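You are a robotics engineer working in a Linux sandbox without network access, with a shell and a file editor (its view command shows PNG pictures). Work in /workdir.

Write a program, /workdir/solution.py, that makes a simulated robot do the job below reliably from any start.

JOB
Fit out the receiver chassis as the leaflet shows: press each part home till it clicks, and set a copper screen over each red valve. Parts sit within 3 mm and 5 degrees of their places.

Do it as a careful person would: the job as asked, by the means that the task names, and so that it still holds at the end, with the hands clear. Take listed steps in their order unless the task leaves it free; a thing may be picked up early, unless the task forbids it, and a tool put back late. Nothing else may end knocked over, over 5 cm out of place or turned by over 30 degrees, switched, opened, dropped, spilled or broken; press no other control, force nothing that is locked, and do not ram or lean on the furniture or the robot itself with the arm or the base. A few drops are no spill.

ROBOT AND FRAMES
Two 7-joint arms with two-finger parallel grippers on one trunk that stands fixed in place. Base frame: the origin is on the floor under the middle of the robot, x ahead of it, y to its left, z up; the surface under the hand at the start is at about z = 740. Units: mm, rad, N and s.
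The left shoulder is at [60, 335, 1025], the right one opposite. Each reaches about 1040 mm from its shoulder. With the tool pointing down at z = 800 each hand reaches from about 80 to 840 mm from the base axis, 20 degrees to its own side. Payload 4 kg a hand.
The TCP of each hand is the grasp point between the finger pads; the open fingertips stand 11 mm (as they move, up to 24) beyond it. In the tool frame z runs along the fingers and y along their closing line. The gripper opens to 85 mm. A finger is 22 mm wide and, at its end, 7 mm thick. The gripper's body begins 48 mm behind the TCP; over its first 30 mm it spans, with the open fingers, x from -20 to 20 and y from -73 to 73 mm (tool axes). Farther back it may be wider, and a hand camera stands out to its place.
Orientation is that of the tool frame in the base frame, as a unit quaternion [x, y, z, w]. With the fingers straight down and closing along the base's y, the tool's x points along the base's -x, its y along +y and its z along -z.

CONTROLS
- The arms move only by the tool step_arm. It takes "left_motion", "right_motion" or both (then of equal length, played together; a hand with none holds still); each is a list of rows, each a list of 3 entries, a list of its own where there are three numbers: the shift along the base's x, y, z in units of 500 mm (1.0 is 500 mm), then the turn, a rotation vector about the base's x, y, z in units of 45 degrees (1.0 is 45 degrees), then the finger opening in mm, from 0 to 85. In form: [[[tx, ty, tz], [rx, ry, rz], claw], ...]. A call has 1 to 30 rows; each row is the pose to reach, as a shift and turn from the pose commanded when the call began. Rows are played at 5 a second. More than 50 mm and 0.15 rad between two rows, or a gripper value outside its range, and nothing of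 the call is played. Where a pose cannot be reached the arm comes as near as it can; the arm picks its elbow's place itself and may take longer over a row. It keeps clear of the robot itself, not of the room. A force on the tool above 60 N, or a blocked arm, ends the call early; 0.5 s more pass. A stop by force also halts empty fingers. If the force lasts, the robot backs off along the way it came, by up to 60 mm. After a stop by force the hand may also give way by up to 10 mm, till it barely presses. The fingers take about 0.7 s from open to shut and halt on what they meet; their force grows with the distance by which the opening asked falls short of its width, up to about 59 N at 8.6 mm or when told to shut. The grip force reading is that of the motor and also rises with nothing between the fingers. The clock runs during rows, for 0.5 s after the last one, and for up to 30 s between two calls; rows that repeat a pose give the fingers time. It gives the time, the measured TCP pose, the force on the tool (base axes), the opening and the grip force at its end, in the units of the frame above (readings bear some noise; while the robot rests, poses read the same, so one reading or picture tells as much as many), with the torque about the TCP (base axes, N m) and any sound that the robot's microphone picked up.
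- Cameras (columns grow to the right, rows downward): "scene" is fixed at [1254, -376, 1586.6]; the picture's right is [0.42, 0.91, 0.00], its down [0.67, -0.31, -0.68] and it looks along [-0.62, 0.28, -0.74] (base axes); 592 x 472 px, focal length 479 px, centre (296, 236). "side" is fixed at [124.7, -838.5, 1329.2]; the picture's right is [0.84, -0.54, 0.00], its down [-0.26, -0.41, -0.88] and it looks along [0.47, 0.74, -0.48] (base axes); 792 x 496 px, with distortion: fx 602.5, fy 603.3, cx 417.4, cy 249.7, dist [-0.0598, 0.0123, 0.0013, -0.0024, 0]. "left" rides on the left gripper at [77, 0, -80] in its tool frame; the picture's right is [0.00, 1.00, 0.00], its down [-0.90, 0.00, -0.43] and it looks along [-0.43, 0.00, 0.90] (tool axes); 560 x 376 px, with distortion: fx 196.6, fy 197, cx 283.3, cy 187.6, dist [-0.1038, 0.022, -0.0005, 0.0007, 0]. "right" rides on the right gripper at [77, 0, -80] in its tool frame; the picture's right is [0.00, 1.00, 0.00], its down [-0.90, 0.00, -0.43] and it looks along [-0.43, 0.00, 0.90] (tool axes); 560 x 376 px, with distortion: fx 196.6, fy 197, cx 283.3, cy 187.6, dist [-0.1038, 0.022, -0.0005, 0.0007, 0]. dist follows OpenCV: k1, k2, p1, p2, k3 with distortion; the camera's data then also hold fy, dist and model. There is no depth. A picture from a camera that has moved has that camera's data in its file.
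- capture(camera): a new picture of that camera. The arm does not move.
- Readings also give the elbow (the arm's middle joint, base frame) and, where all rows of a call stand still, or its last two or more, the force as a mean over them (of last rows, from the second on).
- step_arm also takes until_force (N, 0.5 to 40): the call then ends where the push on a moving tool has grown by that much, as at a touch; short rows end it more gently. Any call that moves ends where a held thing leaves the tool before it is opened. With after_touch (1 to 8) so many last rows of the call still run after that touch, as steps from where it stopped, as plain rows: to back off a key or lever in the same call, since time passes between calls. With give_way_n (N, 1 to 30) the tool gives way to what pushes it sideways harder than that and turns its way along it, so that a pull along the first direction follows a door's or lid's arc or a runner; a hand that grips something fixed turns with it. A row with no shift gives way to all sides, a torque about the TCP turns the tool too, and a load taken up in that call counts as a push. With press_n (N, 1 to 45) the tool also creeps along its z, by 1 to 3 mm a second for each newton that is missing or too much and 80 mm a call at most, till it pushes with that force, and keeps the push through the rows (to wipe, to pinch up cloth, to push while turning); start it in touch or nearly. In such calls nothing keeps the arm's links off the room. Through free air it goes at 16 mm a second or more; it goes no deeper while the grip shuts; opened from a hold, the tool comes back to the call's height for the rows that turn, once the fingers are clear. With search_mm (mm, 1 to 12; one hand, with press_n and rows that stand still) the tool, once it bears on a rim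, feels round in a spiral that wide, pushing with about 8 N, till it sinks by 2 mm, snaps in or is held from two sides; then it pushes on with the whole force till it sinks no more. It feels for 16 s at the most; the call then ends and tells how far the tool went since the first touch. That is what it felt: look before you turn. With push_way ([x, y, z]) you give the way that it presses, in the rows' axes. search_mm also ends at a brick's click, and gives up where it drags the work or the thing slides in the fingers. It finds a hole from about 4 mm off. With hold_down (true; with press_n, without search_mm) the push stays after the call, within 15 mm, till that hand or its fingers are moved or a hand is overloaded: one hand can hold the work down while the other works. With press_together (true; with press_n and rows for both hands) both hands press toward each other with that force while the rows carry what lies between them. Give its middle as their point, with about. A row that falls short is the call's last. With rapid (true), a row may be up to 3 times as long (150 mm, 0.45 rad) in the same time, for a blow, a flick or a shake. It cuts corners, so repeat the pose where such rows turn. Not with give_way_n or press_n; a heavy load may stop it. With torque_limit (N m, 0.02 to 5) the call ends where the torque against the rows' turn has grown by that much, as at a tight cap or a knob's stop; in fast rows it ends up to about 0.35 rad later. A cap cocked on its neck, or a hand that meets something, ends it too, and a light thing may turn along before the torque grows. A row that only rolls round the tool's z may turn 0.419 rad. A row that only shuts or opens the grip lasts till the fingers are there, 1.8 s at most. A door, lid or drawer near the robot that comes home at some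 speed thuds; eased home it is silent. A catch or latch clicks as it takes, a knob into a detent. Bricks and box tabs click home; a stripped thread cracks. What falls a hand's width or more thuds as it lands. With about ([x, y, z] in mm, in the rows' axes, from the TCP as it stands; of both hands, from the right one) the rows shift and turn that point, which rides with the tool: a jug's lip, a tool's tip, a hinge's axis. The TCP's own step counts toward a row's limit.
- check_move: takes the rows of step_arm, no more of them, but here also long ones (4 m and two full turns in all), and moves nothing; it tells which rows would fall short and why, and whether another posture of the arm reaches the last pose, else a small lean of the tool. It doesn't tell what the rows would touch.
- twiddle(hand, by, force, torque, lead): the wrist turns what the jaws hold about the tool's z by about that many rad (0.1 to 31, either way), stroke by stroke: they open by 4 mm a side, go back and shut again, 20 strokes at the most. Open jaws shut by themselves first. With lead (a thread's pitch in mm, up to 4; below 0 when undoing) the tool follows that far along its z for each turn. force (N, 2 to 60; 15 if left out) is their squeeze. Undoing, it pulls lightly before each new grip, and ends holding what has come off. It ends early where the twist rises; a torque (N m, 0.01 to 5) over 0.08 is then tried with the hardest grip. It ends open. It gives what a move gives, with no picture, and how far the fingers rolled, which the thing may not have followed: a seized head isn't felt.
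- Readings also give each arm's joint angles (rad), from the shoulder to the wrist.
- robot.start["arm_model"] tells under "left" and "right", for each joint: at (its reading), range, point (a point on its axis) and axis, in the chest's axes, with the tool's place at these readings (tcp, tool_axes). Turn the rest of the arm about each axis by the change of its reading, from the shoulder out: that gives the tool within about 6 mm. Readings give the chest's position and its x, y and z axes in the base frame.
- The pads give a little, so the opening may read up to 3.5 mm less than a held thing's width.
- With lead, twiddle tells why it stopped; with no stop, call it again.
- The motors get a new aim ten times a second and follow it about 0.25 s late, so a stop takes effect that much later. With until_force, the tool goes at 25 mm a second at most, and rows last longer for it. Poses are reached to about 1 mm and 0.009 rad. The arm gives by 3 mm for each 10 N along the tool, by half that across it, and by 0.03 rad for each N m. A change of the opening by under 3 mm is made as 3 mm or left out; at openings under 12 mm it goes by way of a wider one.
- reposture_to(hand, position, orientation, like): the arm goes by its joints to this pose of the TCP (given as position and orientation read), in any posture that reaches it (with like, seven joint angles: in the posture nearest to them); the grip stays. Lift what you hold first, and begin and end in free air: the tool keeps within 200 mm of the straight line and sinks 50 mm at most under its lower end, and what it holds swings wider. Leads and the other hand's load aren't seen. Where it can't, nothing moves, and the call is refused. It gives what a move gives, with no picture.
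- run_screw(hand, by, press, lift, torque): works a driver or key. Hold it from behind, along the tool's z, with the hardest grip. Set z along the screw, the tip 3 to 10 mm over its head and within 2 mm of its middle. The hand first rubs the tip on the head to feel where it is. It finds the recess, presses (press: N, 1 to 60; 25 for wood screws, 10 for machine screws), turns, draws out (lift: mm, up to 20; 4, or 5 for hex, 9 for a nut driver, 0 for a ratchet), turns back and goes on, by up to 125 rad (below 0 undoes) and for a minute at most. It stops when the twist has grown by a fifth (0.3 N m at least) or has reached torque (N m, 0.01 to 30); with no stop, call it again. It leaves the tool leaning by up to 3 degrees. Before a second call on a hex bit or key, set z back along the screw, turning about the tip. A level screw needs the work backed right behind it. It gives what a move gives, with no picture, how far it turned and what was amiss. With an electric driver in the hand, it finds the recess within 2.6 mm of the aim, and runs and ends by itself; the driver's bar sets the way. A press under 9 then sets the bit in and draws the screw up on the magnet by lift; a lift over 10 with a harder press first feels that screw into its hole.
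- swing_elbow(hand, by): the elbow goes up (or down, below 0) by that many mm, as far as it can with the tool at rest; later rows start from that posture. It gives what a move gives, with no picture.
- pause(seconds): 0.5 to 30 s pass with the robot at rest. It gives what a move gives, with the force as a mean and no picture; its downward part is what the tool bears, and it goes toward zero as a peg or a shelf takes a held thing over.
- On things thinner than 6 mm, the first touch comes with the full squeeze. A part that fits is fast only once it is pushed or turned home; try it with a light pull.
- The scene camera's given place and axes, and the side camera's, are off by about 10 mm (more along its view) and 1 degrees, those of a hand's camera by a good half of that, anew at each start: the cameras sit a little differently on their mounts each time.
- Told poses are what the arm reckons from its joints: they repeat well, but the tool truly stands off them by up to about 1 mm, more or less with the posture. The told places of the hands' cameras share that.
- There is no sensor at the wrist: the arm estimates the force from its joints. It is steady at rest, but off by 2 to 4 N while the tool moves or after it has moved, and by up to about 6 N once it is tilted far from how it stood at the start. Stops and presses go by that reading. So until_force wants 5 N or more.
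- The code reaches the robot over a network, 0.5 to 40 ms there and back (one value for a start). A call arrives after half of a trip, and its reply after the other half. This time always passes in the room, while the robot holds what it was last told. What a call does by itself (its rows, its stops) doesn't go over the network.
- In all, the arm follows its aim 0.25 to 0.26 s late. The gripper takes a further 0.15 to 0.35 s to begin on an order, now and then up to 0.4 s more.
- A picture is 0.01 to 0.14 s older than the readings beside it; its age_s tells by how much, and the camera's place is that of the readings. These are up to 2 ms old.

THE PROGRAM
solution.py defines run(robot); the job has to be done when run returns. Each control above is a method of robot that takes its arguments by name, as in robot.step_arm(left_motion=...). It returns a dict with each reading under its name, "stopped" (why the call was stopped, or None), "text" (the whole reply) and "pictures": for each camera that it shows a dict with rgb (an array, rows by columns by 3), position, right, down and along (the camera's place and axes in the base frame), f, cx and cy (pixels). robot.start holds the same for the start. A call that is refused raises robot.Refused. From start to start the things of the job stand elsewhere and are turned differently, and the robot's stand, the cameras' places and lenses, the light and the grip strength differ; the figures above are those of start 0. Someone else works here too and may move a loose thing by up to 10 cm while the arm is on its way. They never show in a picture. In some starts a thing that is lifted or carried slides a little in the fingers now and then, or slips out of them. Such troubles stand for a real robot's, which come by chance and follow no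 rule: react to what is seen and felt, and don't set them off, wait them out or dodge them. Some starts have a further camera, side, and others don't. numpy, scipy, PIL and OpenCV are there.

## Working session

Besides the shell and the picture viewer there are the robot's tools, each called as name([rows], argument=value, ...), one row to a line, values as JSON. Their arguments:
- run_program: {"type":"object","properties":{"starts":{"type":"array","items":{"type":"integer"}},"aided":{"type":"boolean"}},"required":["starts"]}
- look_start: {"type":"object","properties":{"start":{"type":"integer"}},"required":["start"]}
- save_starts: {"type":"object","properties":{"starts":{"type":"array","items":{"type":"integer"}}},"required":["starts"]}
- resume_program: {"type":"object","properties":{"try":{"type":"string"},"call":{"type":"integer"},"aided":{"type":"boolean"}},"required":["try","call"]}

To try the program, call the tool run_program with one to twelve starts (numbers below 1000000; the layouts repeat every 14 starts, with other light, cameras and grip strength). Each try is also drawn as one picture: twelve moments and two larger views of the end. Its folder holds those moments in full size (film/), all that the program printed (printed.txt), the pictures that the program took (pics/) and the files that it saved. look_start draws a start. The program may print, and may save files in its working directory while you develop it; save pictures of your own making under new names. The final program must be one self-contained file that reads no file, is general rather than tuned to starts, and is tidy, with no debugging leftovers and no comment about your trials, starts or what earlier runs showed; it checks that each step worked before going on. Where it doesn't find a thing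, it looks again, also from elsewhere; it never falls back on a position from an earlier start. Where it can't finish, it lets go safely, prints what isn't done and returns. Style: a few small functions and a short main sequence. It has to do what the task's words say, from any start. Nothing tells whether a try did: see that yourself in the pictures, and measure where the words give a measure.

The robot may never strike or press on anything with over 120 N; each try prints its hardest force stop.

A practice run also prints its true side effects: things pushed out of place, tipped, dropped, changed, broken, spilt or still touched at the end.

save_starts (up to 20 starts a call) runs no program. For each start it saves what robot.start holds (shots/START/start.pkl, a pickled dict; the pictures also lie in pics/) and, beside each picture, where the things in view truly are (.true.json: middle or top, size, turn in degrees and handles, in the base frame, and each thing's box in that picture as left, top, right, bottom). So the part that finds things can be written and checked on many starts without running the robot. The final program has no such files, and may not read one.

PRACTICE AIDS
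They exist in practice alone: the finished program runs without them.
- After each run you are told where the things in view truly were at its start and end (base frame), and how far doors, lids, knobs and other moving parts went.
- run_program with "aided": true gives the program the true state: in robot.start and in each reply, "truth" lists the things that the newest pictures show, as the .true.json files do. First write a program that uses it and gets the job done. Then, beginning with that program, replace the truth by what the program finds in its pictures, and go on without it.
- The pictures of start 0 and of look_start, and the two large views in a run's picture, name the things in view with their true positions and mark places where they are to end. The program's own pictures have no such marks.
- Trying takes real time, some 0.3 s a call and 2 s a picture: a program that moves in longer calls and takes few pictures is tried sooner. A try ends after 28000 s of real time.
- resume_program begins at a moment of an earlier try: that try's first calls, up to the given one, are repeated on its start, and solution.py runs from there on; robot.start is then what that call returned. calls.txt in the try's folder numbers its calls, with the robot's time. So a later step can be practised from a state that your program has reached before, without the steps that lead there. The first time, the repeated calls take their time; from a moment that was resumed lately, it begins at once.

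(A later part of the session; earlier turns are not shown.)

```bash
cd /workdir/src; cat a_geometry.py b_camera.py c_chassis.py
```

```text
import cv2
import numpy as np
from scipy.optimize import least_squares
from scipy.spatial.transform import Rotation

# ---------------------------------------------------------------- geometry

UP = np.array([0., 0., 1.])
TABLE = 740.


def norm(v):
    return np.linalg.norm(v, axis=-1)


def unit(v):
    return v / (norm(v)[..., None] + 1e-12)


def pose(p=(0, 0, 0), R=np.eye(3)):
    """Homogeneous matrices from positions and rotation matrices, one or many."""
    p, R = np.asarray(p, float), np.asarray(R, float)
    T = np.zeros(np.broadcast_shapes(p.shape[:-1], R.shape[:-2]) + (4, 4))
    T[..., :3, :3], T[..., :3, 3], T[..., 3, 3] = R, p, 1
    return T


def turn(vector):
    vector = np.asarray(vector, float)
    return Rotation.from_rotvec(vector.reshape(-1, 3)).as_matrix().reshape(vector.shape + (3,))


def turn_y(angle):
    return turn(np.multiply.outer(angle, [0, 1, 0]))


def turn_z(angle):
    return turn(np.multiply.outer(angle, UP))


def axes(z, x):
    """Rotation with the given z axis and its x axis as near to x as can be."""
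    z = unit(np.asarray(z, float))
    y = unit(np.cross(z, x))
    return np.stack([np.cross(y, z), y, np.broadcast_to(z, y.shape)], -1)


def inv(T):
    return np.linalg.inv(T)


def apply(T, points):
    return np.asarray(points) @ np.swapaxes(T[..., :3, :3], -1, -2) + T[..., None, :3, 3]


def point(T, p):
    return T[..., :3, :3] @ np.asarray(p, float) + T[..., :3, 3]


def raised(T, height):
    return pose(np.multiply.outer(height, UP)) @ T


def heading(v):
    return np.arctan2(v[..., 1], v[..., 0])


def level(angle):
    return np.stack([np.cos(angle), np.sin(angle), np.zeros_like(angle)], -1)


def angle_between(a, b):
    return np.arccos(np.clip((unit(a) * unit(b)).sum(-1), -1, 1))


def grid(*values):
    return np.stack(np.meshgrid(*values, indexing='ij'), -1).reshape(-1, len(values)).astype(float)


# -------------------------------------------------------------- kinematics

SIDE = {'left': 1, 'right': -1}
JOINT_SIGN = {'left': np.array([-1, 1, 1, 1, 1, 1, 1]), 'right': np.array([1, 1, -1, 1, -1, 1, -1])}
UPPER_ARM, FOREARM, HAND = 420.6, 314.4, 309.3
JOINT_LOW = np.array([-3.05, 0.1, -3.05, 0.1, -3.05, 0.15, -3.05])
JOINT_HIGH = np.array([3.05, 2.2, 3.05, 2.53, 3.05, 2.04, 3.05])
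HALF_TURN = np.diag([-1., -1., 1.])


def shoulder(hand):
    return np.array([60., 330. * SIDE[hand], 1025.])


def forward(hand, joints):
    """Tool poses for joint angles."""
    a = np.moveaxis(joints * JOINT_SIGN[hand], -1, 0)
    upper = turn_z(a[0]) @ turn_y(a[1])
    fore = upper @ turn_z(a[2]) @ turn_y(a[3])
    tool = fore @ turn_z(a[4]) @ turn_y(a[5]) @ turn_z(a[6]) @ HALF_TURN
    wrist = upper @ [0, 11.8 * SIDE[hand], UPPER_ARM] + fore @ [0, -12.7 * SIDE[hand], FOREARM]
    return pose(shoulder(hand) + wrist + tool[..., 2] * HAND, tool)


def inverse(hand, T, swivel):
    """Approximate joint angles for tool poses; swivel lowers the elbow outward."""
    reach = point(T, [0, 0, -HAND]) - shoulder(hand)
    bend = np.arccos(np.clip((norm(reach) ** 2 - UPPER_ARM ** 2 - FOREARM ** 2) / (2 * UPPER_ARM * FOREARM), -1, 1))
    rise = np.arctan2(FOREARM * np.sin(bend), UPPER_ARM + FOREARM * np.cos(bend))
    upper = axes(reach, -UP) @ turn_z(-swivel * SIDE[hand]) @ turn_y(-rise)
    wrist = np.swapaxes(upper @ turn_y(bend), -1, -2) @ T[..., :3, :3] @ HALF_TURN

    def euler(M):
        return [heading(M[..., 2]), np.arccos(np.clip(M[..., 2, 2], -1, 1)), np.arctan2(M[..., 2, 1], -M[..., 2, 0])]
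    return np.stack(np.broadcast_arrays(*euler(upper), bend, *euler(wrist)), -1) * JOINT_SIGN[hand]


def polish(hand, T, joints):
    """Exact joint angles next to approximate ones."""
    for _ in range(4):
        tried = forward(hand, joints + np.r_[np.zeros((1, 7)), np.eye(7) * 1e-4])
        miss = np.c_[(tried[:, :3, 3] - T[:3, 3]) / 300, Rotation.from_matrix(tried[:, :3, :3] @ T[:3, :3].T).as_rotvec()]
        joints = joints - np.linalg.pinv((miss[1:] - miss[0]).T * 1e4, 0.01) @ miss[0]
    return joints


def joint_room(joints):
    """Radians left to the nearest joint limit or singular posture."""
    return np.minimum(joints - JOINT_LOW, JOINT_HIGH - joints).min(-1)
from a_geometry import *
import copy
from scipy.ndimage import map_coordinates

# ------------------------------------------------------------------ pictures


class View:
    """One picture with the place of its camera."""

    def __init__(self, picture, correction=np.eye(4)):
        self.rgb = picture['rgb'].astype(np.float32)
        self.number = picture.get('number')  # dev
        frame = axes(picture['along'], picture['right'])
        self.told = pose(picture['position'], frame)
        self.pose = self.told @ correction
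        self.focal = np.array([picture['f'], picture.get('fy', picture['f'])])
        self.centre = np.array([picture['cx'], picture['cy']]) - 0.5
        self.dist = picture.get('dist', np.zeros(5))
        self.size = np.array(self.rgb.shape[1::-1])
        self.clear = np.ones(self.rgb.shape[:2], np.uint8)

    @property
    def eye(self):
        return self.pose[:3, 3]

    def project(self, points):
        local = (points - self.eye) @ self.pose[:3, :3]
        depth = np.maximum(local[..., 2], 0.2 * norm(local))
        x, y = local[..., 0] / depth, local[..., 1] / depth
        k1, k2, p1, p2, k3 = self.dist
        r2 = x * x + y * y
        gain = 1 + r2 * (k1 + r2 * (k2 + r2 * k3))
        return np.stack([x * gain + 2 * p1 * x * y + p2 * (r2 + 2 * x * x),
                         y * gain + 2 * p2 * x * y + p1 * (r2 + 2 * y * y)], -1) * self.focal + self.centre

    def lookup(self, image, pixels):
        """Nearest values of an image; 0 outside it and where the gripper is in the way."""
        at = np.rint(pixels).astype(int)
        u, v = np.clip(at[..., 0], 0, self.size[0] - 1), np.clip(at[..., 1], 0, self.size[1] - 1)
        return image[v, u] * ((u == at[..., 0]) & (v == at[..., 1]) & (self.clear[v, u] > 0))

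    def shows(self, points):
        return self.lookup(self.clear, self.project(points)) > 0

    def cover(self, image, points, value, rim=0):
        """Paints the outline of a convex body into an image."""
        hull = cv2.convexHull(np.clip(self.project(points), -4000, 4000).round().astype(np.int32))
        cv2.fillConvexPoly(image, hull, value)
        if rim:
            cv2.polylines(image, [hull], True, value, 2 * rim)

    def without(self, bodies):
        """A copy in which these convex bodies are masked."""
        view = copy.copy(self)
        view.clear = self.clear.copy()
        for corners in bodies:
            if self.shows(corners).any():
                self.cover(view.clear, corners, 0, rim=1)
        return view

    def rays(self):
        """Directions of view on a grid of every fourth pixel."""
        pixels = grid(np.arange(1.5, self.size[1], 4), np.arange(1.5, self.size[0], 4))[:, ::-1]
        flat = cv2.undistortPoints(((pixels - self.centre) / self.focal)[:, None], np.eye(3), np.array(self.dist, float))[:, 0]
        return (np.c_[flat, np.ones(len(flat))] @ self.pose[:3, :3].T).reshape(self.size[1] // 4, -1, 3)

    def across(self, points, tangents, outward):
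        """Pixels of edge points, and the unit normals of those edges in the picture."""
        pixels = self.project(points)
        normals = unit(self.project(points + 0.1 * tangents) - pixels)[:, ::-1] * [1, -1]
        side = ((self.project(points + 0.1 * outward) - pixels) * normals).sum(-1)
        return pixels, normals * np.where(side < 0, -1, 1)[:, None]


def scan(image, pixels, normals, steps):
    """Values of an image along a short line through each pixel."""
    at = pixels[:, None] + steps[:, None] * normals[:, None]
    return map_coordinates(image, [at[..., 1], at[..., 0]], order=1, mode='nearest')


def peaks(response, steps):
    """Place and height of each row's highest value; height 0 where that is no true peak."""
    rows, k = np.arange(len(response)), np.clip(response.argmax(1), 1, len(steps) - 2)
    before, top, after = response[rows, k - 1], response[rows, k], response[rows, k + 1]
    shift = np.clip(0.5 * (before - after) / np.minimum(before - 2 * top + after, -1e-6), -1, 1)
    return steps[k] + shift * (steps[1] - steps[0]), top * (top >= np.maximum(before, after))


def solve(misses, prior):
    """The six numbers that keep both lists of misses small; outliers in the first list count for little."""
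    def linear(function):
        at = function(np.zeros(6))
        return at, np.array([function(step) - at for step in np.eye(6) * 0.01]).T * 100
    (r, J), (p, P), x = linear(misses), linear(prior), np.zeros(6)
    for scale in (3, 2, 1.2, 0.8, 0.6, 0.6):
        weighted = J.T / (1 + ((r + J @ x) / scale) ** 2)
        x = -np.linalg.solve(weighted @ J + P.T @ P + 0.02 * np.eye(6), weighted @ r + P.T @ p)
    return x


def nudge(x):
    """Small motion from three shifts in mm and three turns in hundredths of a radian."""
    return pose(x[:3], turn(np.asarray(x[3:6]) / 100))
from b_camera import *

# ------------------------------------------------------------------- chassis
# Its frame: origin on the top in the middle row, x from the knobs to the back, y to the left.

CHASSIS_TOP = 784.
CHASSIS_MIDDLE, CHASSIS_HALF = np.array([-5., 0., 0.]), np.array([100., 175.])
ROUND_SOCKETS = [(0, 150), (0, 90), (0, -30), (0, -150), (65, 30), (65, -150), (-67, 150)]
SQUARE_SOCKETS = [(0, 30), (0, -90)]


def socket_walls():
    """Points at the foot of the brown sockets' walls, their normals and the walls' heights."""
    circle = level(np.arange(24) * np.pi / 12 + 0.1)
    faces = level(np.repeat(np.arange(4), 6) * np.pi / 2)
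    square = faces + np.cross(UP, faces) * np.tile(np.linspace(-0.7, 0.7, 6), 4)[:, None]
    walls = []
    for places, shape, normals, outer, inner, height in ((ROUND_SOCKETS, circle, circle, 17.9, 13.5, 9.),
                                                         (SQUARE_SOCKETS, square, faces, 19.5, 16.35, 6.3)):
        for x, y in places:
            for radius, side in ((outer, 1), (inner, -1)):
                walls.append(np.c_[[x, y, 0] + radius * shape, side * normals, np.full(24, height)])
    walls = np.vstack(walls)
    return walls[:, :3], walls[:, 3:6], walls[:, 6]


WALL_FOOT, WALL_NORMAL, WALL_HEIGHT = socket_walls()


def on_table(x, y, yaw, z):
    return pose(np.stack(np.broadcast_arrays(x, y, z), -1), turn_z(yaw))


def spot_chassis(views):
    """Rough pose of the blue-grey rectangle with wood around it."""
    cell, xs, ys = 6., np.arange(-150, 1250, 6.), np.arange(-1100, 1100, 6.)
    cells = grid(xs, ys, [CHASSIS_TOP - 10]).reshape(len(xs), len(ys), 3)
    blue, wood = np.zeros((2,) + cells.shape[:2], np.float32)
    for view in views:
        red, green, b = np.moveaxis(np.log(cv2.blur(view.rgb, (3, 3)) + 8), -1, 0)
        pixels = view.project(cells)
        blue += view.lookup(((b - red > -0.05) & (green - red > 0.03) & (green > 3.9) & (green - b < 0.15)) * 1., pixels)
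        wood += view.lookup(((b - red < -0.4) & (red > 4.4)) * 1., pixels)
    window = grid(np.arange(-40, 41) * cell, np.arange(-40, 41) * cell, [0]).reshape(81, 81, 3)
    best = (-np.inf,)
    for yaw in np.radians(np.arange(-90, 90, 3)):
        outside = (np.abs(window @ turn_z(yaw))[..., :2] - CHASSIS_HALF).max(-1)
        inner, border = (outside < 0) * 1., ((outside > 0) & (outside < 45)) * 1.
        score = (np.maximum(cv2.filter2D(blue, -1, inner / inner.sum() - 0.5 * border / border.sum()), 0)
                 * cv2.filter2D(wood, -1, border / border.sum()))
        i, j = np.unravel_index(score.argmax(), score.shape)
        best = max(best, (score[i, j], xs[i], ys[j], yaw))
    return on_table(*best[1:], CHASSIS_TOP) @ pose(-CHASSIS_MIDDLE)


def paint_tone(view):
    """High on the chassis's paint, low on its brown sockets."""
    return cv2.GaussianBlur(view.rgb @ np.float32([-1, 0.5, 1]), (0, 0), 0.5)


def match_sockets(view, guesses):
    """The guess that puts the sockets on dark marks with paint beside them, and its score."""
    tone = np.clip(paint_tone(view), 15, 90)
    up = WALL_HEIGHT[::5, None] * UP
    dark = view.project(apply(guesses, WALL_FOOT[::5] - 2 * WALL_NORMAL[::5] + 0.7 * up))
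    light = view.project(apply(guesses, WALL_FOOT[::5] + 6 * WALL_NORMAL[::5] + 0.3 * up))
    dark, light = view.lookup(tone, dark), view.lookup(tone, light)
    score = ((light - dark) * (light > 0) * (dark > 0)).mean(-1)
    return guesses[score.argmax()], score.max()


def around(T, reach, step, yaws):
    shifts = np.arange(-reach, reach + 0.1, step)
    x, y, yaw = grid(shifts, shifts, np.radians(yaws)).T
    return T @ on_table(x, y, yaw, 0.)


def socket_edges(view, chassis, reach):
    """Socket edges found within reach pixels: chassis points, their pixels and the edges' normals."""
    facing = ((point(inv(chassis), view.eye) - WALL_FOOT) * WALL_NORMAL).sum(-1) > 0
    points = WALL_FOOT + np.where(facing, 0, WALL_HEIGHT)[:, None] * UP
    outward = WALL_NORMAL @ chassis[:3, :3].T
    pixels, normals = view.across(apply(chassis, points), np.cross(outward, UP), outward)
    steps = np.arange(-reach - 1, reach + 1.1, 0.5)
    tone = scan(paint_tone(view), pixels, normals, steps)
    offset, strength = peaks(tone[:, 2:] - tone[:, :-2], steps[1:-1])
    found = (strength > 5) & view.shows(apply(chassis, points))
    return points[found], (pixels + offset[:, None] * normals)[found], normals[found]


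def edge_misses(view, T, edges):
    points, pixels, normals = edges
    return ((view.project(apply(T, points)) - pixels) * normals).sum(-1)


def fit_sockets(view, chassis):
    """Pose of the chassis as this one view has it, and the edges that agree with it."""
    for reach in (3, 2, 1.5):
        edges = socket_edges(view, chassis, reach)
        chassis = chassis @ nudge(solve(lambda x: edge_misses(view, chassis @ nudge(x), edges), lambda x: x * 0.1))
    good = np.abs(edge_misses(view, chassis, edges)) < 0.7
    return chassis, [e[good] for e in edges]


def calibrate(views, chassis):
    """Each hand camera's offset from its told place, and the chassis pose, from all views of the sockets."""
    hands, sightings = sorted({view.hand for view in views}), []
    for view in views:
        if view.shows(apply(chassis, WALL_FOOT)).mean() > 0.4:
            edges = fit_sockets(view, match_sockets(view, around(chassis, 22, 2, [-2, -1, 0, 1, 2]))[0])[1]
            if len(edges[0]) > 100:
                sightings.append((view, edges))

    def unpack(x):
        return dict(zip(hands, map(nudge, x[3:].reshape(-1, 6)))), chassis @ on_table(x[0], x[1], x[2] / 100, 0.)

    def misses(x):
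        corrections, placed = unpack(x)
        for view in views:
            view.pose = view.told @ corrections[view.hand]
        return np.concatenate([edge_misses(view, placed, edges) for view, edges in sightings] + [x * 0.05])
    x = least_squares(misses, np.zeros(3 + 6 * len(hands)), loss='soft_l1').x
    return *unpack(x), len(sightings) >= 2 * len(hands) and np.median(np.abs(misses(x))) < 0.8
```

```bash
cd /workdir/src; cat d_arm.py e_motion.py
```

```text
from c_chassis import *
from x_dev import note, keep

# ---------------------------------------------------------------------- arms

CUBE = grid([-1, 1], [-1, 1], [-1, 1])
WRIST_BALLS = np.array([[0, 0, -100, 37], [0, 0, -135, 40], [0, 0, -170, 40], [0, 0, -205, 40], [0, 0, -240, 42],
                        [0, 0, -275, 48], [0, 0, -310, 50], [84, 0, -97, 23], [52, 0, -118, 16], [-42, 0, -105, 20],
                        [57, -38, -157, 20], [57, 0, -157, 20], [57, 38, -157, 20]], float)


def fingertip(opening):
    """How far the fingertips stand beyond the TCP."""
    return np.sqrt(57.5 ** 2 - (opening / 2 - 5.5) ** 2) - 32.8


def gripper_links(opening):
    """The palm and the links of both fingers, each as rows of balls (x, y, z, radius) in the tool frame."""
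    y, z = opening / 2, fingertip(opening)
    pad = np.r_[grid([-10.5, 0, 10.5], [y + 0.5, y + 6.5], [z - 0.5], [0.5]),
                grid([-7.5, 0, 7.5], [y + 3.5], z - np.array([5, 12, 20, 30]), [3.5])]
    knuckle, pin = grid([-13, 0, 13], [y + 7.5], [z - 44.5], [7]), grid([-6, 6], [y + 25.5], [z - 51], [8])
    back = np.r_[grid([-5, 5], [y + 9], z - np.array([11, 21, 31]), [4]), grid([-5, 5], [y + 16], [z - 40], [8]), pin]
    outer = np.r_[pin, grid([0], [40 + 0.25 * opening], [-58], [13]), grid([0], [49 + 0.13 * opening], [-80], [14])]
    inner = np.r_[knuckle, grid([-11, 11], [y / 2 + 10], [z / 2 - 62], [9])]
    fingers = [link * [1, side, 1, 1] for link in (pad, back, outer, inner) for side in (1, -1)]
    return fingers + [grid([-6, 6], [-22, 0, 22], [-68], [21])]


def gripper_balls(opening):
    return np.vstack(gripper_links(opening) + [WRIST_BALLS])


class Arm:
    """One arm with its latest readings, its commanded pose and its camera."""

    def __init__(self, robot, hand):
        self.robot, self.hand = robot, hand
        self.correction, self.mounts, self.wood = np.eye(4), [], None
        self.read(robot.start)
        self.aim, self.claw = self.pose, min(float(self.width), 85.)
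        self.mount = inv(self.pose) @ View(robot.start['pictures'][hand]).told

    def read(self, reply):
        def value(name):
            return np.array(reply[f'{self.hand}_{name}'], float)
        self.pose = pose(value('position'), Rotation.from_quat(value('orientation')).as_matrix())
        self.joints, self.force, self.width = value('joint angles'), value('wrist_force'), value('grip_width')
        self.stopped, self.heard = reply['stopped'], str(reply.get('heard'))

    def move(self, goal=None, claw=None, step=45., rest=0, **options):
        """A straight move; False if it was stopped."""
        goal = self.aim if goal is None else goal
        self.claw = self.claw if claw is None else float(claw)
        shift = goal[:3, 3] - self.aim[:3, 3]
        twist = Rotation.from_matrix(goal[:3, :3] @ self.aim[:3, :3].T).as_rotvec()
        count = int(max(min(norm(shift) / step, 29 - rest), norm(shift) / 48, norm(twist) / 0.14)) + 1
        shares = np.minimum(np.arange(1, count + rest + 1) / count, 1)
        rows = [[list(s * shift / 500), list(s * twist * 4 / np.pi), self.claw] for s in shares]
        self.read(self.robot.step_arm(**{self.hand + '_motion': rows}, **options))
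        self.aim = self.pose if self.stopped or 'press_n' in options else goal
        return not self.stopped

    def swing(self, joints, goal=None):
        """A move along the straight line in joint space; False if it was stopped or refused."""
        start = self.joints
        count = int((np.abs(joints - start) * [1, 1, 1, 1, 0.7, 0.7, 0.2]).max() / 1.1) + 1
        for k in range(1, count + 1):
            like = start + (joints - start) * k / count
            T = goal if k == count and goal is not None else forward(self.hand, like)
            try:
                self.read(self.robot.reposture_to(hand=self.hand, position=list(T[:3, 3]), like=list(like),
                                                  orientation=list(Rotation.from_matrix(T[:3, :3]).as_quat())))
            except self.robot.Refused:
                return False
            self.aim = self.pose if self.stopped else T
            if self.stopped:
                return False
        return True

    def look(self):
        """A picture of the hand's camera."""
        view = View(self.robot.capture(camera=self.hand)['pictures'][self.hand], self.correction)
        self.mounts.append(inv(self.pose) @ view.told)
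        self.mount = np.median(self.mounts, 0)
        view.hand, view.opening, view.tool = self.hand, float(self.width), view.told @ inv(self.mount)
        return mask_gripper(view)


def mask_gripper(view):
    view.clear[:] = 1
    for link in gripper_links(view.opening):
        corners = (link[:, None, :3] + link[:, None, 3:] * CUBE * 0.75).reshape(-1, 3)
        view.cover(view.clear, apply(view.tool, corners), 0, rim=2)
    return view
from d_arm import *

# ------------------------------------------------------ obstacles and travel
# An obstacle is an upright prism: x, y, yaw, half length, half width, corner radius, top, slope of the top.

SWIVELS = np.array([-0.3, 0.1, 0.5, 0.9, 1.3])
LONGEST_REACH = 726.


def prism(T, x, y, top, half=(0, 0), radius=0., slope=0.):
    """An obstacle given in the level frame T."""
    at = point(T, [x, y, top])
    return [at[0], at[1], heading(T[:3, 0]), *half, radius, at[2], slope]


def distances(points, prisms):
    """Signed distance from each point to each prism."""
    x, y, yaw, half_x, half_y, radius, top, slope = np.asarray(prisms, np.float32).T
    px, py, pz = np.moveaxis(np.asarray(points, np.float32)[..., None, :], -1, 0)
    u, v = (px - x) * np.cos(yaw) + (py - y) * np.sin(yaw), (py - y) * np.cos(yaw) - (px - x) * np.sin(yaw)
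    a, b = np.abs(u) - half_x, np.abs(v) - half_y
    beside = np.sqrt(np.maximum(a, 0) ** 2 + np.maximum(b, 0) ** 2) + np.minimum(np.maximum(a, b), 0) - radius
    above = (pz - top - slope * np.clip(u, -half_x, half_x)) / np.sqrt(1 + slope ** 2)
    return np.sqrt(np.maximum(beside, 0) ** 2 + np.maximum(above, 0) ** 2) + np.minimum(np.maximum(beside, above), 0)


def clearance(T, balls, prisms, enough=40.):
    """Least gap between the balls, carried by each of the poses T, and the prisms."""
    centres = apply(T.reshape(-1, 4, 4), balls[:, :3])
    gaps = np.full(len(centres), enough)
    for obstacle in np.asarray(prisms):
        extent = np.hypot(obstacle[3], obstacle[4]) + obstacle[5] + enough + balls[:, 3]
        near = ((centres[..., 2] < obstacle[6] + abs(obstacle[7]) * obstacle[3] + enough + balls[:, 3])
                & (np.abs(centres[..., 0] - obstacle[0]) < extent) & (np.abs(centres[..., 1] - obstacle[1]) < extent))
        rows, columns = np.nonzero(near)
        np.minimum.at(gaps, rows, distances(centres[rows, columns], [obstacle])[:, 0] - balls[columns, 3])
    return gaps.reshape(T.shape[:-2])


def postures(hand, T, lift=0.):
    """Joint angles for each pose and swivel that serve up to lift mm higher, and their cost (inf: none)."""
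    T = T[..., None, :, :]
    low, high = inverse(hand, T, SWIVELS), inverse(hand, raised(T, lift), SWIVELS)
    reach = np.maximum(*[norm(point(P, [0, 0, -HAND]) - shoulder(hand)) for P in (T, raised(T, lift))])
    room = np.minimum(joint_room(low), joint_room(high))
    cost = (np.maximum(0.45 - room, 0) * 6 + np.maximum(reach - 705, 0) * 0.05 + np.abs(SWIVELS - 0.5) * 0.4)
    return high, np.where((room > 0.17) & (reach < LONGEST_REACH) & (np.abs(high - low).max(-1) < 0.9), cost, np.inf)


def route_is_free(hand, route, balls, prisms):
    path = np.vstack([np.linspace(a, b, 30) for a, b in zip(route, route[1:])])
    gaps = clearance(forward(hand, path), balls, prisms)
    return joint_room(path[1:]).min() > min(0, joint_room(path[0])) and gaps.min() > min(14, gaps[0] - 2, gaps[-1] - 2)


def travel(arm, goal, joints, balls, prisms):
    """Takes the hand to a pose in free air by the lowest route that is clear; False if it did not get there."""
    start, end = arm.joints, polish(arm.hand, goal, joints)
    routes = [[start, end]]
    for lift in (0.08, 0.16, 0.28, 0.45):
        for fold in (0., 0.5):
            up = np.array([0, -lift - fold / 2, 0, fold, 0, 0, 0])
            routes += [[start, (start + end) / 2 + up, end], [start, start + up, end + up, end]]
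    for route in routes:
        if route_is_free(arm.hand, route, balls, prisms):
            return all(arm.swing(via) for via in route[1:-1]) and arm.swing(end, goal)
    return False


def go_look(arm, spot, distance, prisms, yaw=None):
    """A picture of a spot from as steeply above as the arm can get; None if it cannot get near."""
    outward = heading(spot - shoulder(arm.hand))
    roll, lean, side = grid(np.radians([-50, -25, 0, 25, 50]) if yaw is None else [yaw], np.radians(np.arange(0, 50, 8)),
                            np.radians([0, -60, 60])).T
    along = level(outward + side) * np.sin(lean)[:, None] - UP * np.cos(lean)[:, None]
    cameras = pose(spot - distance * along, axes(along, level(outward + roll - np.pi / 2)))
    tools = cameras @ inv(arm.mount)
    balls = gripper_balls(arm.claw)
    joints, cost = postures(arm.hand, tools)
    cost = cost + 0.5 * np.abs(joints - arm.joints).max(-1) + 4 * lean[:, None]
    cost[clearance(tools, balls, prisms) < 15] = np.inf
    for k, s in zip(*np.unravel_index(np.argsort(cost, None)[:3], cost.shape)):
        if cost[k, s] < np.inf and travel(arm, tools[k], joints[k, s], balls, prisms):
            return arm.look()
    return None


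def rest_pose(hand):
    return pose([300, 480 * SIDE[hand], 1040], axes([0.35, 0.2 * SIDE[hand], -1], [1, 0, 0]))


def park(arm, prisms):
    goal = rest_pose(arm.hand)
    if norm(arm.pose[:3, 3] - goal[:3, 3]) < 20:
        return True
    tools = goal @ pose(R=turn_z(np.radians([0, 60, -60, 110, -110])))
    joints, cost = postures(arm.hand, tools)
    k, s = np.unravel_index((cost + np.abs(joints - arm.joints).max(-1)).argmin(), cost.shape)
    return travel(arm, tools[k], joints[k, s], gripper_balls(arm.claw), prisms)
```

```bash
cd /workdir/src; cat f_colours.py g_parts.py
```

```text
from e_motion import *

# ------------------------------------------------------------------- colours
# Features: log red/green, log blue/green and log brightness, each relative to the table's wood.
# A row holds a colour's three means, three spreads and three correlations.

COLOURS = {
    'wood':   [-0.01, 0.03, 0.02, 0.03, 0.06, 0.17, -0.66, -0.28, -0.04],
    'tray':   [-0.09, 0.10, 0.20, 0.03, 0.03, 0.17, -0.49, -0.40, 0.25],
    'paint':  [-0.37, 0.44, -0.11, 0.04, 0.03, 0.23, -0.54, -0.05, 0.06],
    'black':  [-0.15, 0.27, -0.92, 0.09, 0.15, 0.35, -0.89, -0.54, 0.39],
    'brown':  [0.07, 0.16, -0.82, 0.11, 0.14, 0.39, -0.74, -0.79, 0.83],
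    'red':    [0.81, 0.29, -0.48, 0.15, 0.12, 0.28, -0.25, -0.39, 0.71],
    'green':  [-0.88, -0.08, -0.47, 0.08, 0.09, 0.24, 0.22, -0.03, 0.66],
    'blue':   [-0.62, 0.92, -0.32, 0.06, 0.05, 0.23, -0.72, 0.02, -0.02],
    'yellow': [-0.06, -0.65, 0.06, 0.04, 0.22, 0.22, -0.69, -0.52, 0.32],
    'gold':   [0.01, -0.64, -0.13, 0.06, 0.13, 0.26, -0.83, -0.69, 0.54],
    'brass':  [0.01, -0.42, -0.24, 0.08, 0.18, 0.34, -0.80, -0.66, 0.55],
    'copper': [0.46, -0.39, -0.65, 0.13, 0.20, 0.34, -0.60, -0.65, 0.21],
    'orange': [0.35, -0.67, -0.12, 0.06, 0.32, 0.19, -0.81, -0.69, 0.50],
    'white':  [-0.23, 0.35, 0.40, 0.04, 0.05, 0.22, -0.70, -0.43, 0.34],
    'glass':  [-0.19, 0.33, -0.14, 0.05, 0.06, 0.20, -0.78, 0.13, -0.20],
    'metal':  [-0.22, 0.37, 0.15, 0.04, 0.05, 0.42, -0.60, -0.65, 0.65],
}
COLOUR_INDEX = {name: k for k, name in enumerate(list(COLOURS) + ['any'])}
ANY = COLOUR_INDEX['any']


def features(rgb):
    logs = np.log(rgb + np.float32(6))
    return np.stack([logs[..., 0] - logs[..., 1], logs[..., 2] - logs[..., 1], np.log(rgb.mean(-1, dtype=np.float32) + 6)], -1)


def wood_tone(views, chassis):
    """The features of the bare table in one camera's pictures."""
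    spots = apply(chassis, grid(np.arange(-200, 300, 15), np.arange(-640, 641, 15), [TABLE - CHASSIS_TOP]))
    tones = np.vstack([features(view.rgb[tuple(view.project(spots[view.shows(spots)]).round().astype(int).T[::-1])])
                       for view in views])
    tones = tones[tones[:, 0] - tones[:, 1] > 0.3]
    return np.median(tones[tones[:, 0] > np.median(tones[:, 0])], 0)


def classify(view, wood):
    """Gives the view, for each colour, the chance (0 to 255) that a pixel has it."""
    tones = features(cv2.GaussianBlur(view.rgb, (0, 0), 0.6)).reshape(-1, 3) - wood.astype(np.float32)
    odds = np.full((len(COLOUR_INDEX), len(tones)), 0.3, np.float32)
    for k, (*mean, a, b, c, ab, ac, bc) in enumerate(COLOURS.values()):
        root = np.linalg.cholesky(np.outer([a, b, c], [a, b, c]) * [[1, ab, ac], [ab, 1, bc], [ac, bc, 1]])
        off = (tones - np.float32(mean)) @ np.float32(inv(root).T)
        odds[k] = 1 / np.linalg.det(root) / (1 + np.einsum('ij,ij->i', off, off) / 9) ** 6
    rivalry = np.float32([1 if name in ('wood', 'tray', 'paint', 'any') else 0.15 for name in COLOUR_INDEX])
    rivals = rivalry @ odds
    view.chances = np.array([np.uint8(255 * own / (rivals + (1 - weight) * own)).reshape(view.clear.shape)
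                             for own, weight in zip(odds, rivalry)])
    view.wood = wood  # dev
    return view
from f_colours import *

# --------------------------------------------------------------------- parts
# A part's frame: origin in the middle of its lower end, z along it toward its top.

RANDOM = np.random.default_rng(0)


class Kind:
    """Shape and colours of a kind of part; a row of the profile is height, radius and the colour up to there."""

    def __init__(self, name, profile, square=False):
        self.name, self.square = name, square
        rows, colours = [(0., 0.)], []
        for height, radius, colour in profile:
            count = int(np.hypot(height - rows[-1][0], radius - rows[-1][1]) / 5) + 1
            rows += list(np.linspace(rows[-1], (height, radius), count + 1)[1:])
            colours += [COLOUR_INDEX[colour]] * count
        self.heights, self.radii = np.array(rows).T
        self.length, self.radius = self.heights.max(), self.radii.max()
        self.middle = UP * self.length / 2
        circle = level(np.arange(24) * np.pi / 12)
        stretch = np.where(square & (self.radii[:, None] > 7), np.abs(circle).max(-1), 1)
        corners = (self.radii[:, None] / stretch)[..., None] * circle + self.heights[:, None, None] * UP
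        a, b = corners, np.roll(corners, -1, 1)
        self.hull = corners[np.isin(self.heights, [row[0] for row in profile] + [self.heights[len(rows) // 2]]), ::3].reshape(-1, 3)
        self.centres = (a[:-1] + a[1:] + b[:-1] + b[1:]).reshape(-1, 3) / 4
        self.areas = np.cross(b[:-1] - a[1:], b[1:] - a[:-1]).reshape(-1, 3) / 2
        self.colours = np.repeat(colours, 24)
        faces = np.arange(len(self.colours)).reshape(-1, 24)
        self.edge_faces = np.r_[np.c_[faces[:-1].ravel(), faces[1:].ravel()], np.c_[faces.ravel(), np.roll(faces, 1, 1).ravel()]]
        self.edge_ends = np.stack([np.r_[a[1:-1], a[:-1]].reshape(-1, 3), np.r_[b[1:-1], a[1:]].reshape(-1, 3)], 1)
        wide = self.heights[self.radii > 0.93 * self.radius]
        self.grip_zone = np.arange(wide.min(), wide.max() + 3)
        chance = norm(self.areas) * (self.colours != ANY) * np.where(square & (self.areas[:, 2] > 0), 3, 1)
        self.sample = np.searchsorted(np.cumsum(chance), (np.arange(160) + RANDOM.random(160)) / 160 * chance.sum())
        self.main = np.bincount(self.colours[self.sample]).argmax()

    def lowest(self, T):
        """Height of the lowest point of parts in the poses T."""
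        spread = np.abs(T[..., 2, :2]).sum(-1) if self.square else norm(T[..., 2, :2])
        return T[..., 2, 3] + (T[..., 2, 2, None] * self.heights - spread[..., None] * self.radii).min(-1)

    def telling(self, normals):
        """Which faces show the part's own colours; the can's metal does so only where it faces up."""
        return (normals[..., 2] > 0.6) | (not self.square)

    def holds(self, points, margin=0.):
        """Which points, given in the part's frame, lie inside it."""
        radial = np.abs(points[..., :2]).max(-1) if self.square else norm(points[..., :2])
        steps = np.maximum.accumulate(self.heights)
        return radial < np.interp(np.clip(points[..., 2], margin, None), steps, self.radii, 0, 0) - margin


def valve(name, length, colour):
    return Kind(name, [(0, 13, 'black'), (23, 13, 'black'), (31, 15.5, colour), (length - 17, 15.5, colour),
                       (length - 6, 11.7, colour), (length - 1.2, 5.2, colour), (length, 0, colour)])


def coil(name, colour):
    return Kind(name, [(0, 13, 'black'), (16.5, 13, 'black'), (16.5, 15, colour), (68, 15, colour), (68, 0, 'any')])


def knob(name, radius, colour):
    return Kind(name, [(0, radius, colour), (16, radius, colour), (20, 0.83 * radius, colour), (22, 0.465 * radius, colour),
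                       (22, 0, 'brass')])


RED, GOLD, CLEAR = valve('red valve', 84, 'red'), valve('gold valve', 78, 'gold'), valve('clear valve', 92, 'glass')
BLUE, GREEN = coil('blue coil', 'blue'), coil('green coil', 'green')
LARGE_KNOB, SMALL_KNOB = knob('large knob', 21, 'brown'), knob('small knob', 14, 'black')
CAPACITOR = Kind('capacitor', [(0, 15, 'yellow'), (61.5, 15, 'yellow'), (61.5, 0, 'yellow')])
CAN = Kind('square can', [(0, 16, 'metal'), (66, 16, 'metal'), (66, 5.5, 'metal'), (66.5, 3, 'black'), (66.5, 0, 'brass')], square=True)
SCREEN = Kind('copper screen', [(0, 21, 'copper'), (74, 21, 'copper'), (74, 0, 'copper')])
LAMP = Kind('lamp', [(0, 5.2, 'brass'), (14, 5.2, 'brass'), (14, 8, 'orange'), (26, 8, 'orange'), (29.8, 6.9, 'orange'),
                     (32.6, 4, 'orange'), (33.6, 0, 'orange')])
FUSE = Kind('fuse', [(0, 2.7, 'any'), (4, 2.7, 'any'), (16, 2.7, 'white'), (16, 9, 'white'), (31.6, 9, 'white'), (31.6, 0, 'white')])
KINDS = [RED, GREEN, BLUE, CAPACITOR, GOLD, SCREEN, CAN, CLEAR, LARGE_KNOB, SMALL_KNOB, LAMP, FUSE]


def agreement(kind, poses, views):
    """For each pose, the picture area that has the part's colours there, and all the area that can be seen."""
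    k = kind.sample
    centres = apply(poses, kind.centres[k])
    normals = unit(kind.areas[k]) @ np.swapaxes(poses[..., :3, :3], -1, -2)
    matching = seen = 1e-9
    for view in views:
        rays = view.eye - centres
        at = np.clip(view.project(centres).round().astype(int), 0, view.size - 1)
        inside = ((at > 0) & (at < view.size - 1)).all(-1) & (view.clear[at[..., 1], at[..., 0]] > 0)
        area = np.maximum((normals * rays).sum(-1), 0) / norm(rays) ** 3 * inside * kind.telling(normals)
        matching = matching + (area * view.chances[kind.colours[k], at[..., 1], at[..., 0]]).sum(-1) / 255
        seen = seen + area.sum(-1)
    return matching, seen


def evolve(score, poses, shift, swivel, rounds=7):
    """Improves poses by random steps that shrink; score may also mend the poses that it is given."""
    for k in range(rounds + 1):
        scores = score(poses)
        best = poses[np.argsort(-scores)[:10 if k < rounds / 2 else 4]]
        poses = best[np.arange(200) % len(best)]
        steps = RANDOM.normal(size=(2, 200, 3)) * 0.68 ** k * (np.arange(200) >= len(best))[:, None]
        poses = pose(poses[:, :3, 3] + steps[0] * shift, turn(steps[1] * swivel) @ poses[:, :3, :3])
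    return best[0]


def search(kind, views, spot, floor, standing):
    """Best pose of a part that lies or stands near a spot, with its lowest point between the two heights floor."""
    count, reach = (150, kind.radius / 2) if standing else (600, kind.length / 6)
    poses = pose(spot + RANDOM.normal(size=(count, 3)) * reach,
                 turn_z(RANDOM.uniform(-np.pi, np.pi, count)) @ turn_y(RANDOM.normal(0 if standing else np.pi / 2, 0.13, count)))

    def score(poses):
        lowest = kind.lowest(poses @ pose(-kind.middle))
        poses[:, 2, 3] += np.clip(lowest, *floor) - lowest
        matching, seen = agreement(kind, poses @ pose(-kind.middle), views)
        return matching - 0.25 * seen
    return evolve(score, poses, 4., np.array([0.06, 0.06, 0.2])) @ pose(-kind.middle)


def outline(kind, T, view):
    """The part's edges in a view: points, their pixels, the normals there, and the colours inside and outside."""
    eye = point(inv(T), view.eye)
    front = (((eye - kind.centres) * kind.areas).sum(-1) > 0)[kind.edge_faces]
    faces = np.where(front[:, :1], kind.edge_faces, kind.edge_faces[:, ::-1])
    colours = np.where(kind.telling(unit(kind.areas) @ T[:3, :3].T), kind.colours, ANY)[faces]
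    rim = front[:, 0] != front[:, 1]
    ends, points = kind.edge_ends, kind.edge_ends.mean(1)
    keep = np.nonzero((rim | front[:, 0] & (colours[:, 0] != colours[:, 1])) & view.shows(apply(T, points)))[0]
    rays = points[keep, None] + unit(eye - points[keep])[:, None] * np.array([3, 6, 12, 24])[:, None]
    keep = keep[~kind.holds(rays, 0.3).any(1)]
    outward = np.where(rim[:, None], unit(kind.areas[faces]).sum(1), np.diff(kind.centres[faces], axis=1)[:, 0])[keep]
    pixels, normals = view.across(apply(T, points[keep]), unit(ends[keep, 1] - ends[keep, 0]) @ T[:3, :3].T,
                                  unit(outward) @ T[:3, :3].T)
    return points[keep], pixels, normals, colours[keep, 0], np.where(rim, ANY, colours[:, 1])[keep]


def part_edges(kind, T, view, reach):
    """Edges found within reach millimetres of where the pose puts them, and how many were looked for."""
    points, pixels, normals, inner, outer = outline(kind, T, view)
    span = max(1.5, reach * view.focal[0] / norm(view.eye - point(T, kind.middle)))
    steps = np.arange(-span - 3, span + 3.1, 0.5)
    at = pixels[:, None] + steps[:, None] * normals[:, None]
    rgb = cv2.remap(view.rgb, np.float32(at), None, cv2.INTER_LINEAR) if len(at) else np.zeros(at.shape[:2] + (3,))
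    at = np.clip(at.round().astype(int), 0, view.size - 1)
    chance = sum(sign * (colour != ANY)[:, None] * view.chances[colour[:, None], at[..., 1], at[..., 0]]
                 for sign, colour in ((1, inner), (-1, outer))) / 255
    drop = np.clip(chance[:, :-12] + chance[:, 2:-10] - chance[:, 10:-2] - chance[:, 12:], 0, 1.4) / 1.4
    light = rgb / (rgb.mean((1, 2), keepdims=True) + 15)
    offset, strength = peaks(norm(light[:, 7:-5] - light[:, 5:-7]) * (0.15 + drop), steps[6:-6])
    found = (strength > 0.02) & (view.clear[at[..., 1], at[..., 0]][:, 3:-3].min(1) > 0)
    return (points[found], (pixels + offset[:, None] * normals)[found], normals[found]), np.minimum(strength[found] / 0.15, 1)


def refine(kind, T, views, prior, reaches=(4, 2.5, 1.5)):
    """Fits the part's outline to the edges in the views; prior(T) gives further misses to keep small."""
    for reach in reaches:
        sightings = [(view, *part_edges(kind, T, view, reach)) for view in views]

        def moved(x):
            return T @ pose(kind.middle) @ nudge(x) @ pose(-kind.middle)

        def misses(x):
            return np.concatenate([[]] + [edge_misses(view, moved(x), edges) * weights for view, edges, weights in sightings])
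        T = moved(solve(misses, lambda x: np.r_[prior(moved(x)), x * 0.3]))
    return T


def quality(kind, T, views):
    """0 to 1: how well the colours and the edges in the views bear out the pose."""
    matching, seen = agreement(kind, T, views)
    found = sought = 0
    for view in views:
        edges, weights = part_edges(kind, T, view, 1.5)
        scale = norm(view.eye - point(T, kind.middle)) / view.focal[0]
        found += (weights * (np.abs(edge_misses(view, T, edges)) < max(1., 0.8 / scale))).sum()
        sought += np.where(np.minimum(*outline(kind, T, view)[3:]) == ANY, 0.3, 1).sum()
    return np.sqrt(matching / seen * min(found / max(sought, 25), 1))


def print_offset(T, views):
    """How much more print a capacitor shows on its upper half than on its lower one; its bold line is near the top."""
    heights, angles = np.arange(12., 51.), np.arange(48) * np.pi / 24
    normals = level(angles) @ T[:3, :3].T
    points = apply(T, heights[:, None] * UP)[:, None] + CAPACITOR.radius * normals
    offset = 0.
    for view in views:
        rays = view.eye - points
        shown = view.shows(points).all(0) & ((unit(rays) * normals).sum(-1).min(0) > 0.35)
        light = view.lookup(view.rgb[..., 0], view.project(points[:, shown])) + 5
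        ink = np.clip(0.85 - light / np.percentile(light, 70, 0), 0, 0.3) if shown.any() else light
        offset += (ink[-12:].sum() - ink[:12].sum()) * 100 / norm(rays).mean()
    return offset


def screw_offset(T, views):
    """How much more a lying can's upper end shows the dark ring round its screw than its lower end does."""
    circle, offset = level(np.arange(12) * np.pi / 6), 0.
    for view in views:
        for height, side in ((CAN.length, 1), (0, -1)):
            ring, face = (apply(T, radius * circle + height * UP) for radius in (4, 10))
            facing = side * unit(view.eye - ring[0]) @ T[:3, 2]
            if facing > 0.25 and view.shows(face).all():
                ring, face = (view.lookup(view.rgb[..., 0], view.project(points)) + 5. for points in (ring, face))
                offset += side * facing * (0.8 - np.percentile(ring, 30) / np.median(face))
    return offset
```

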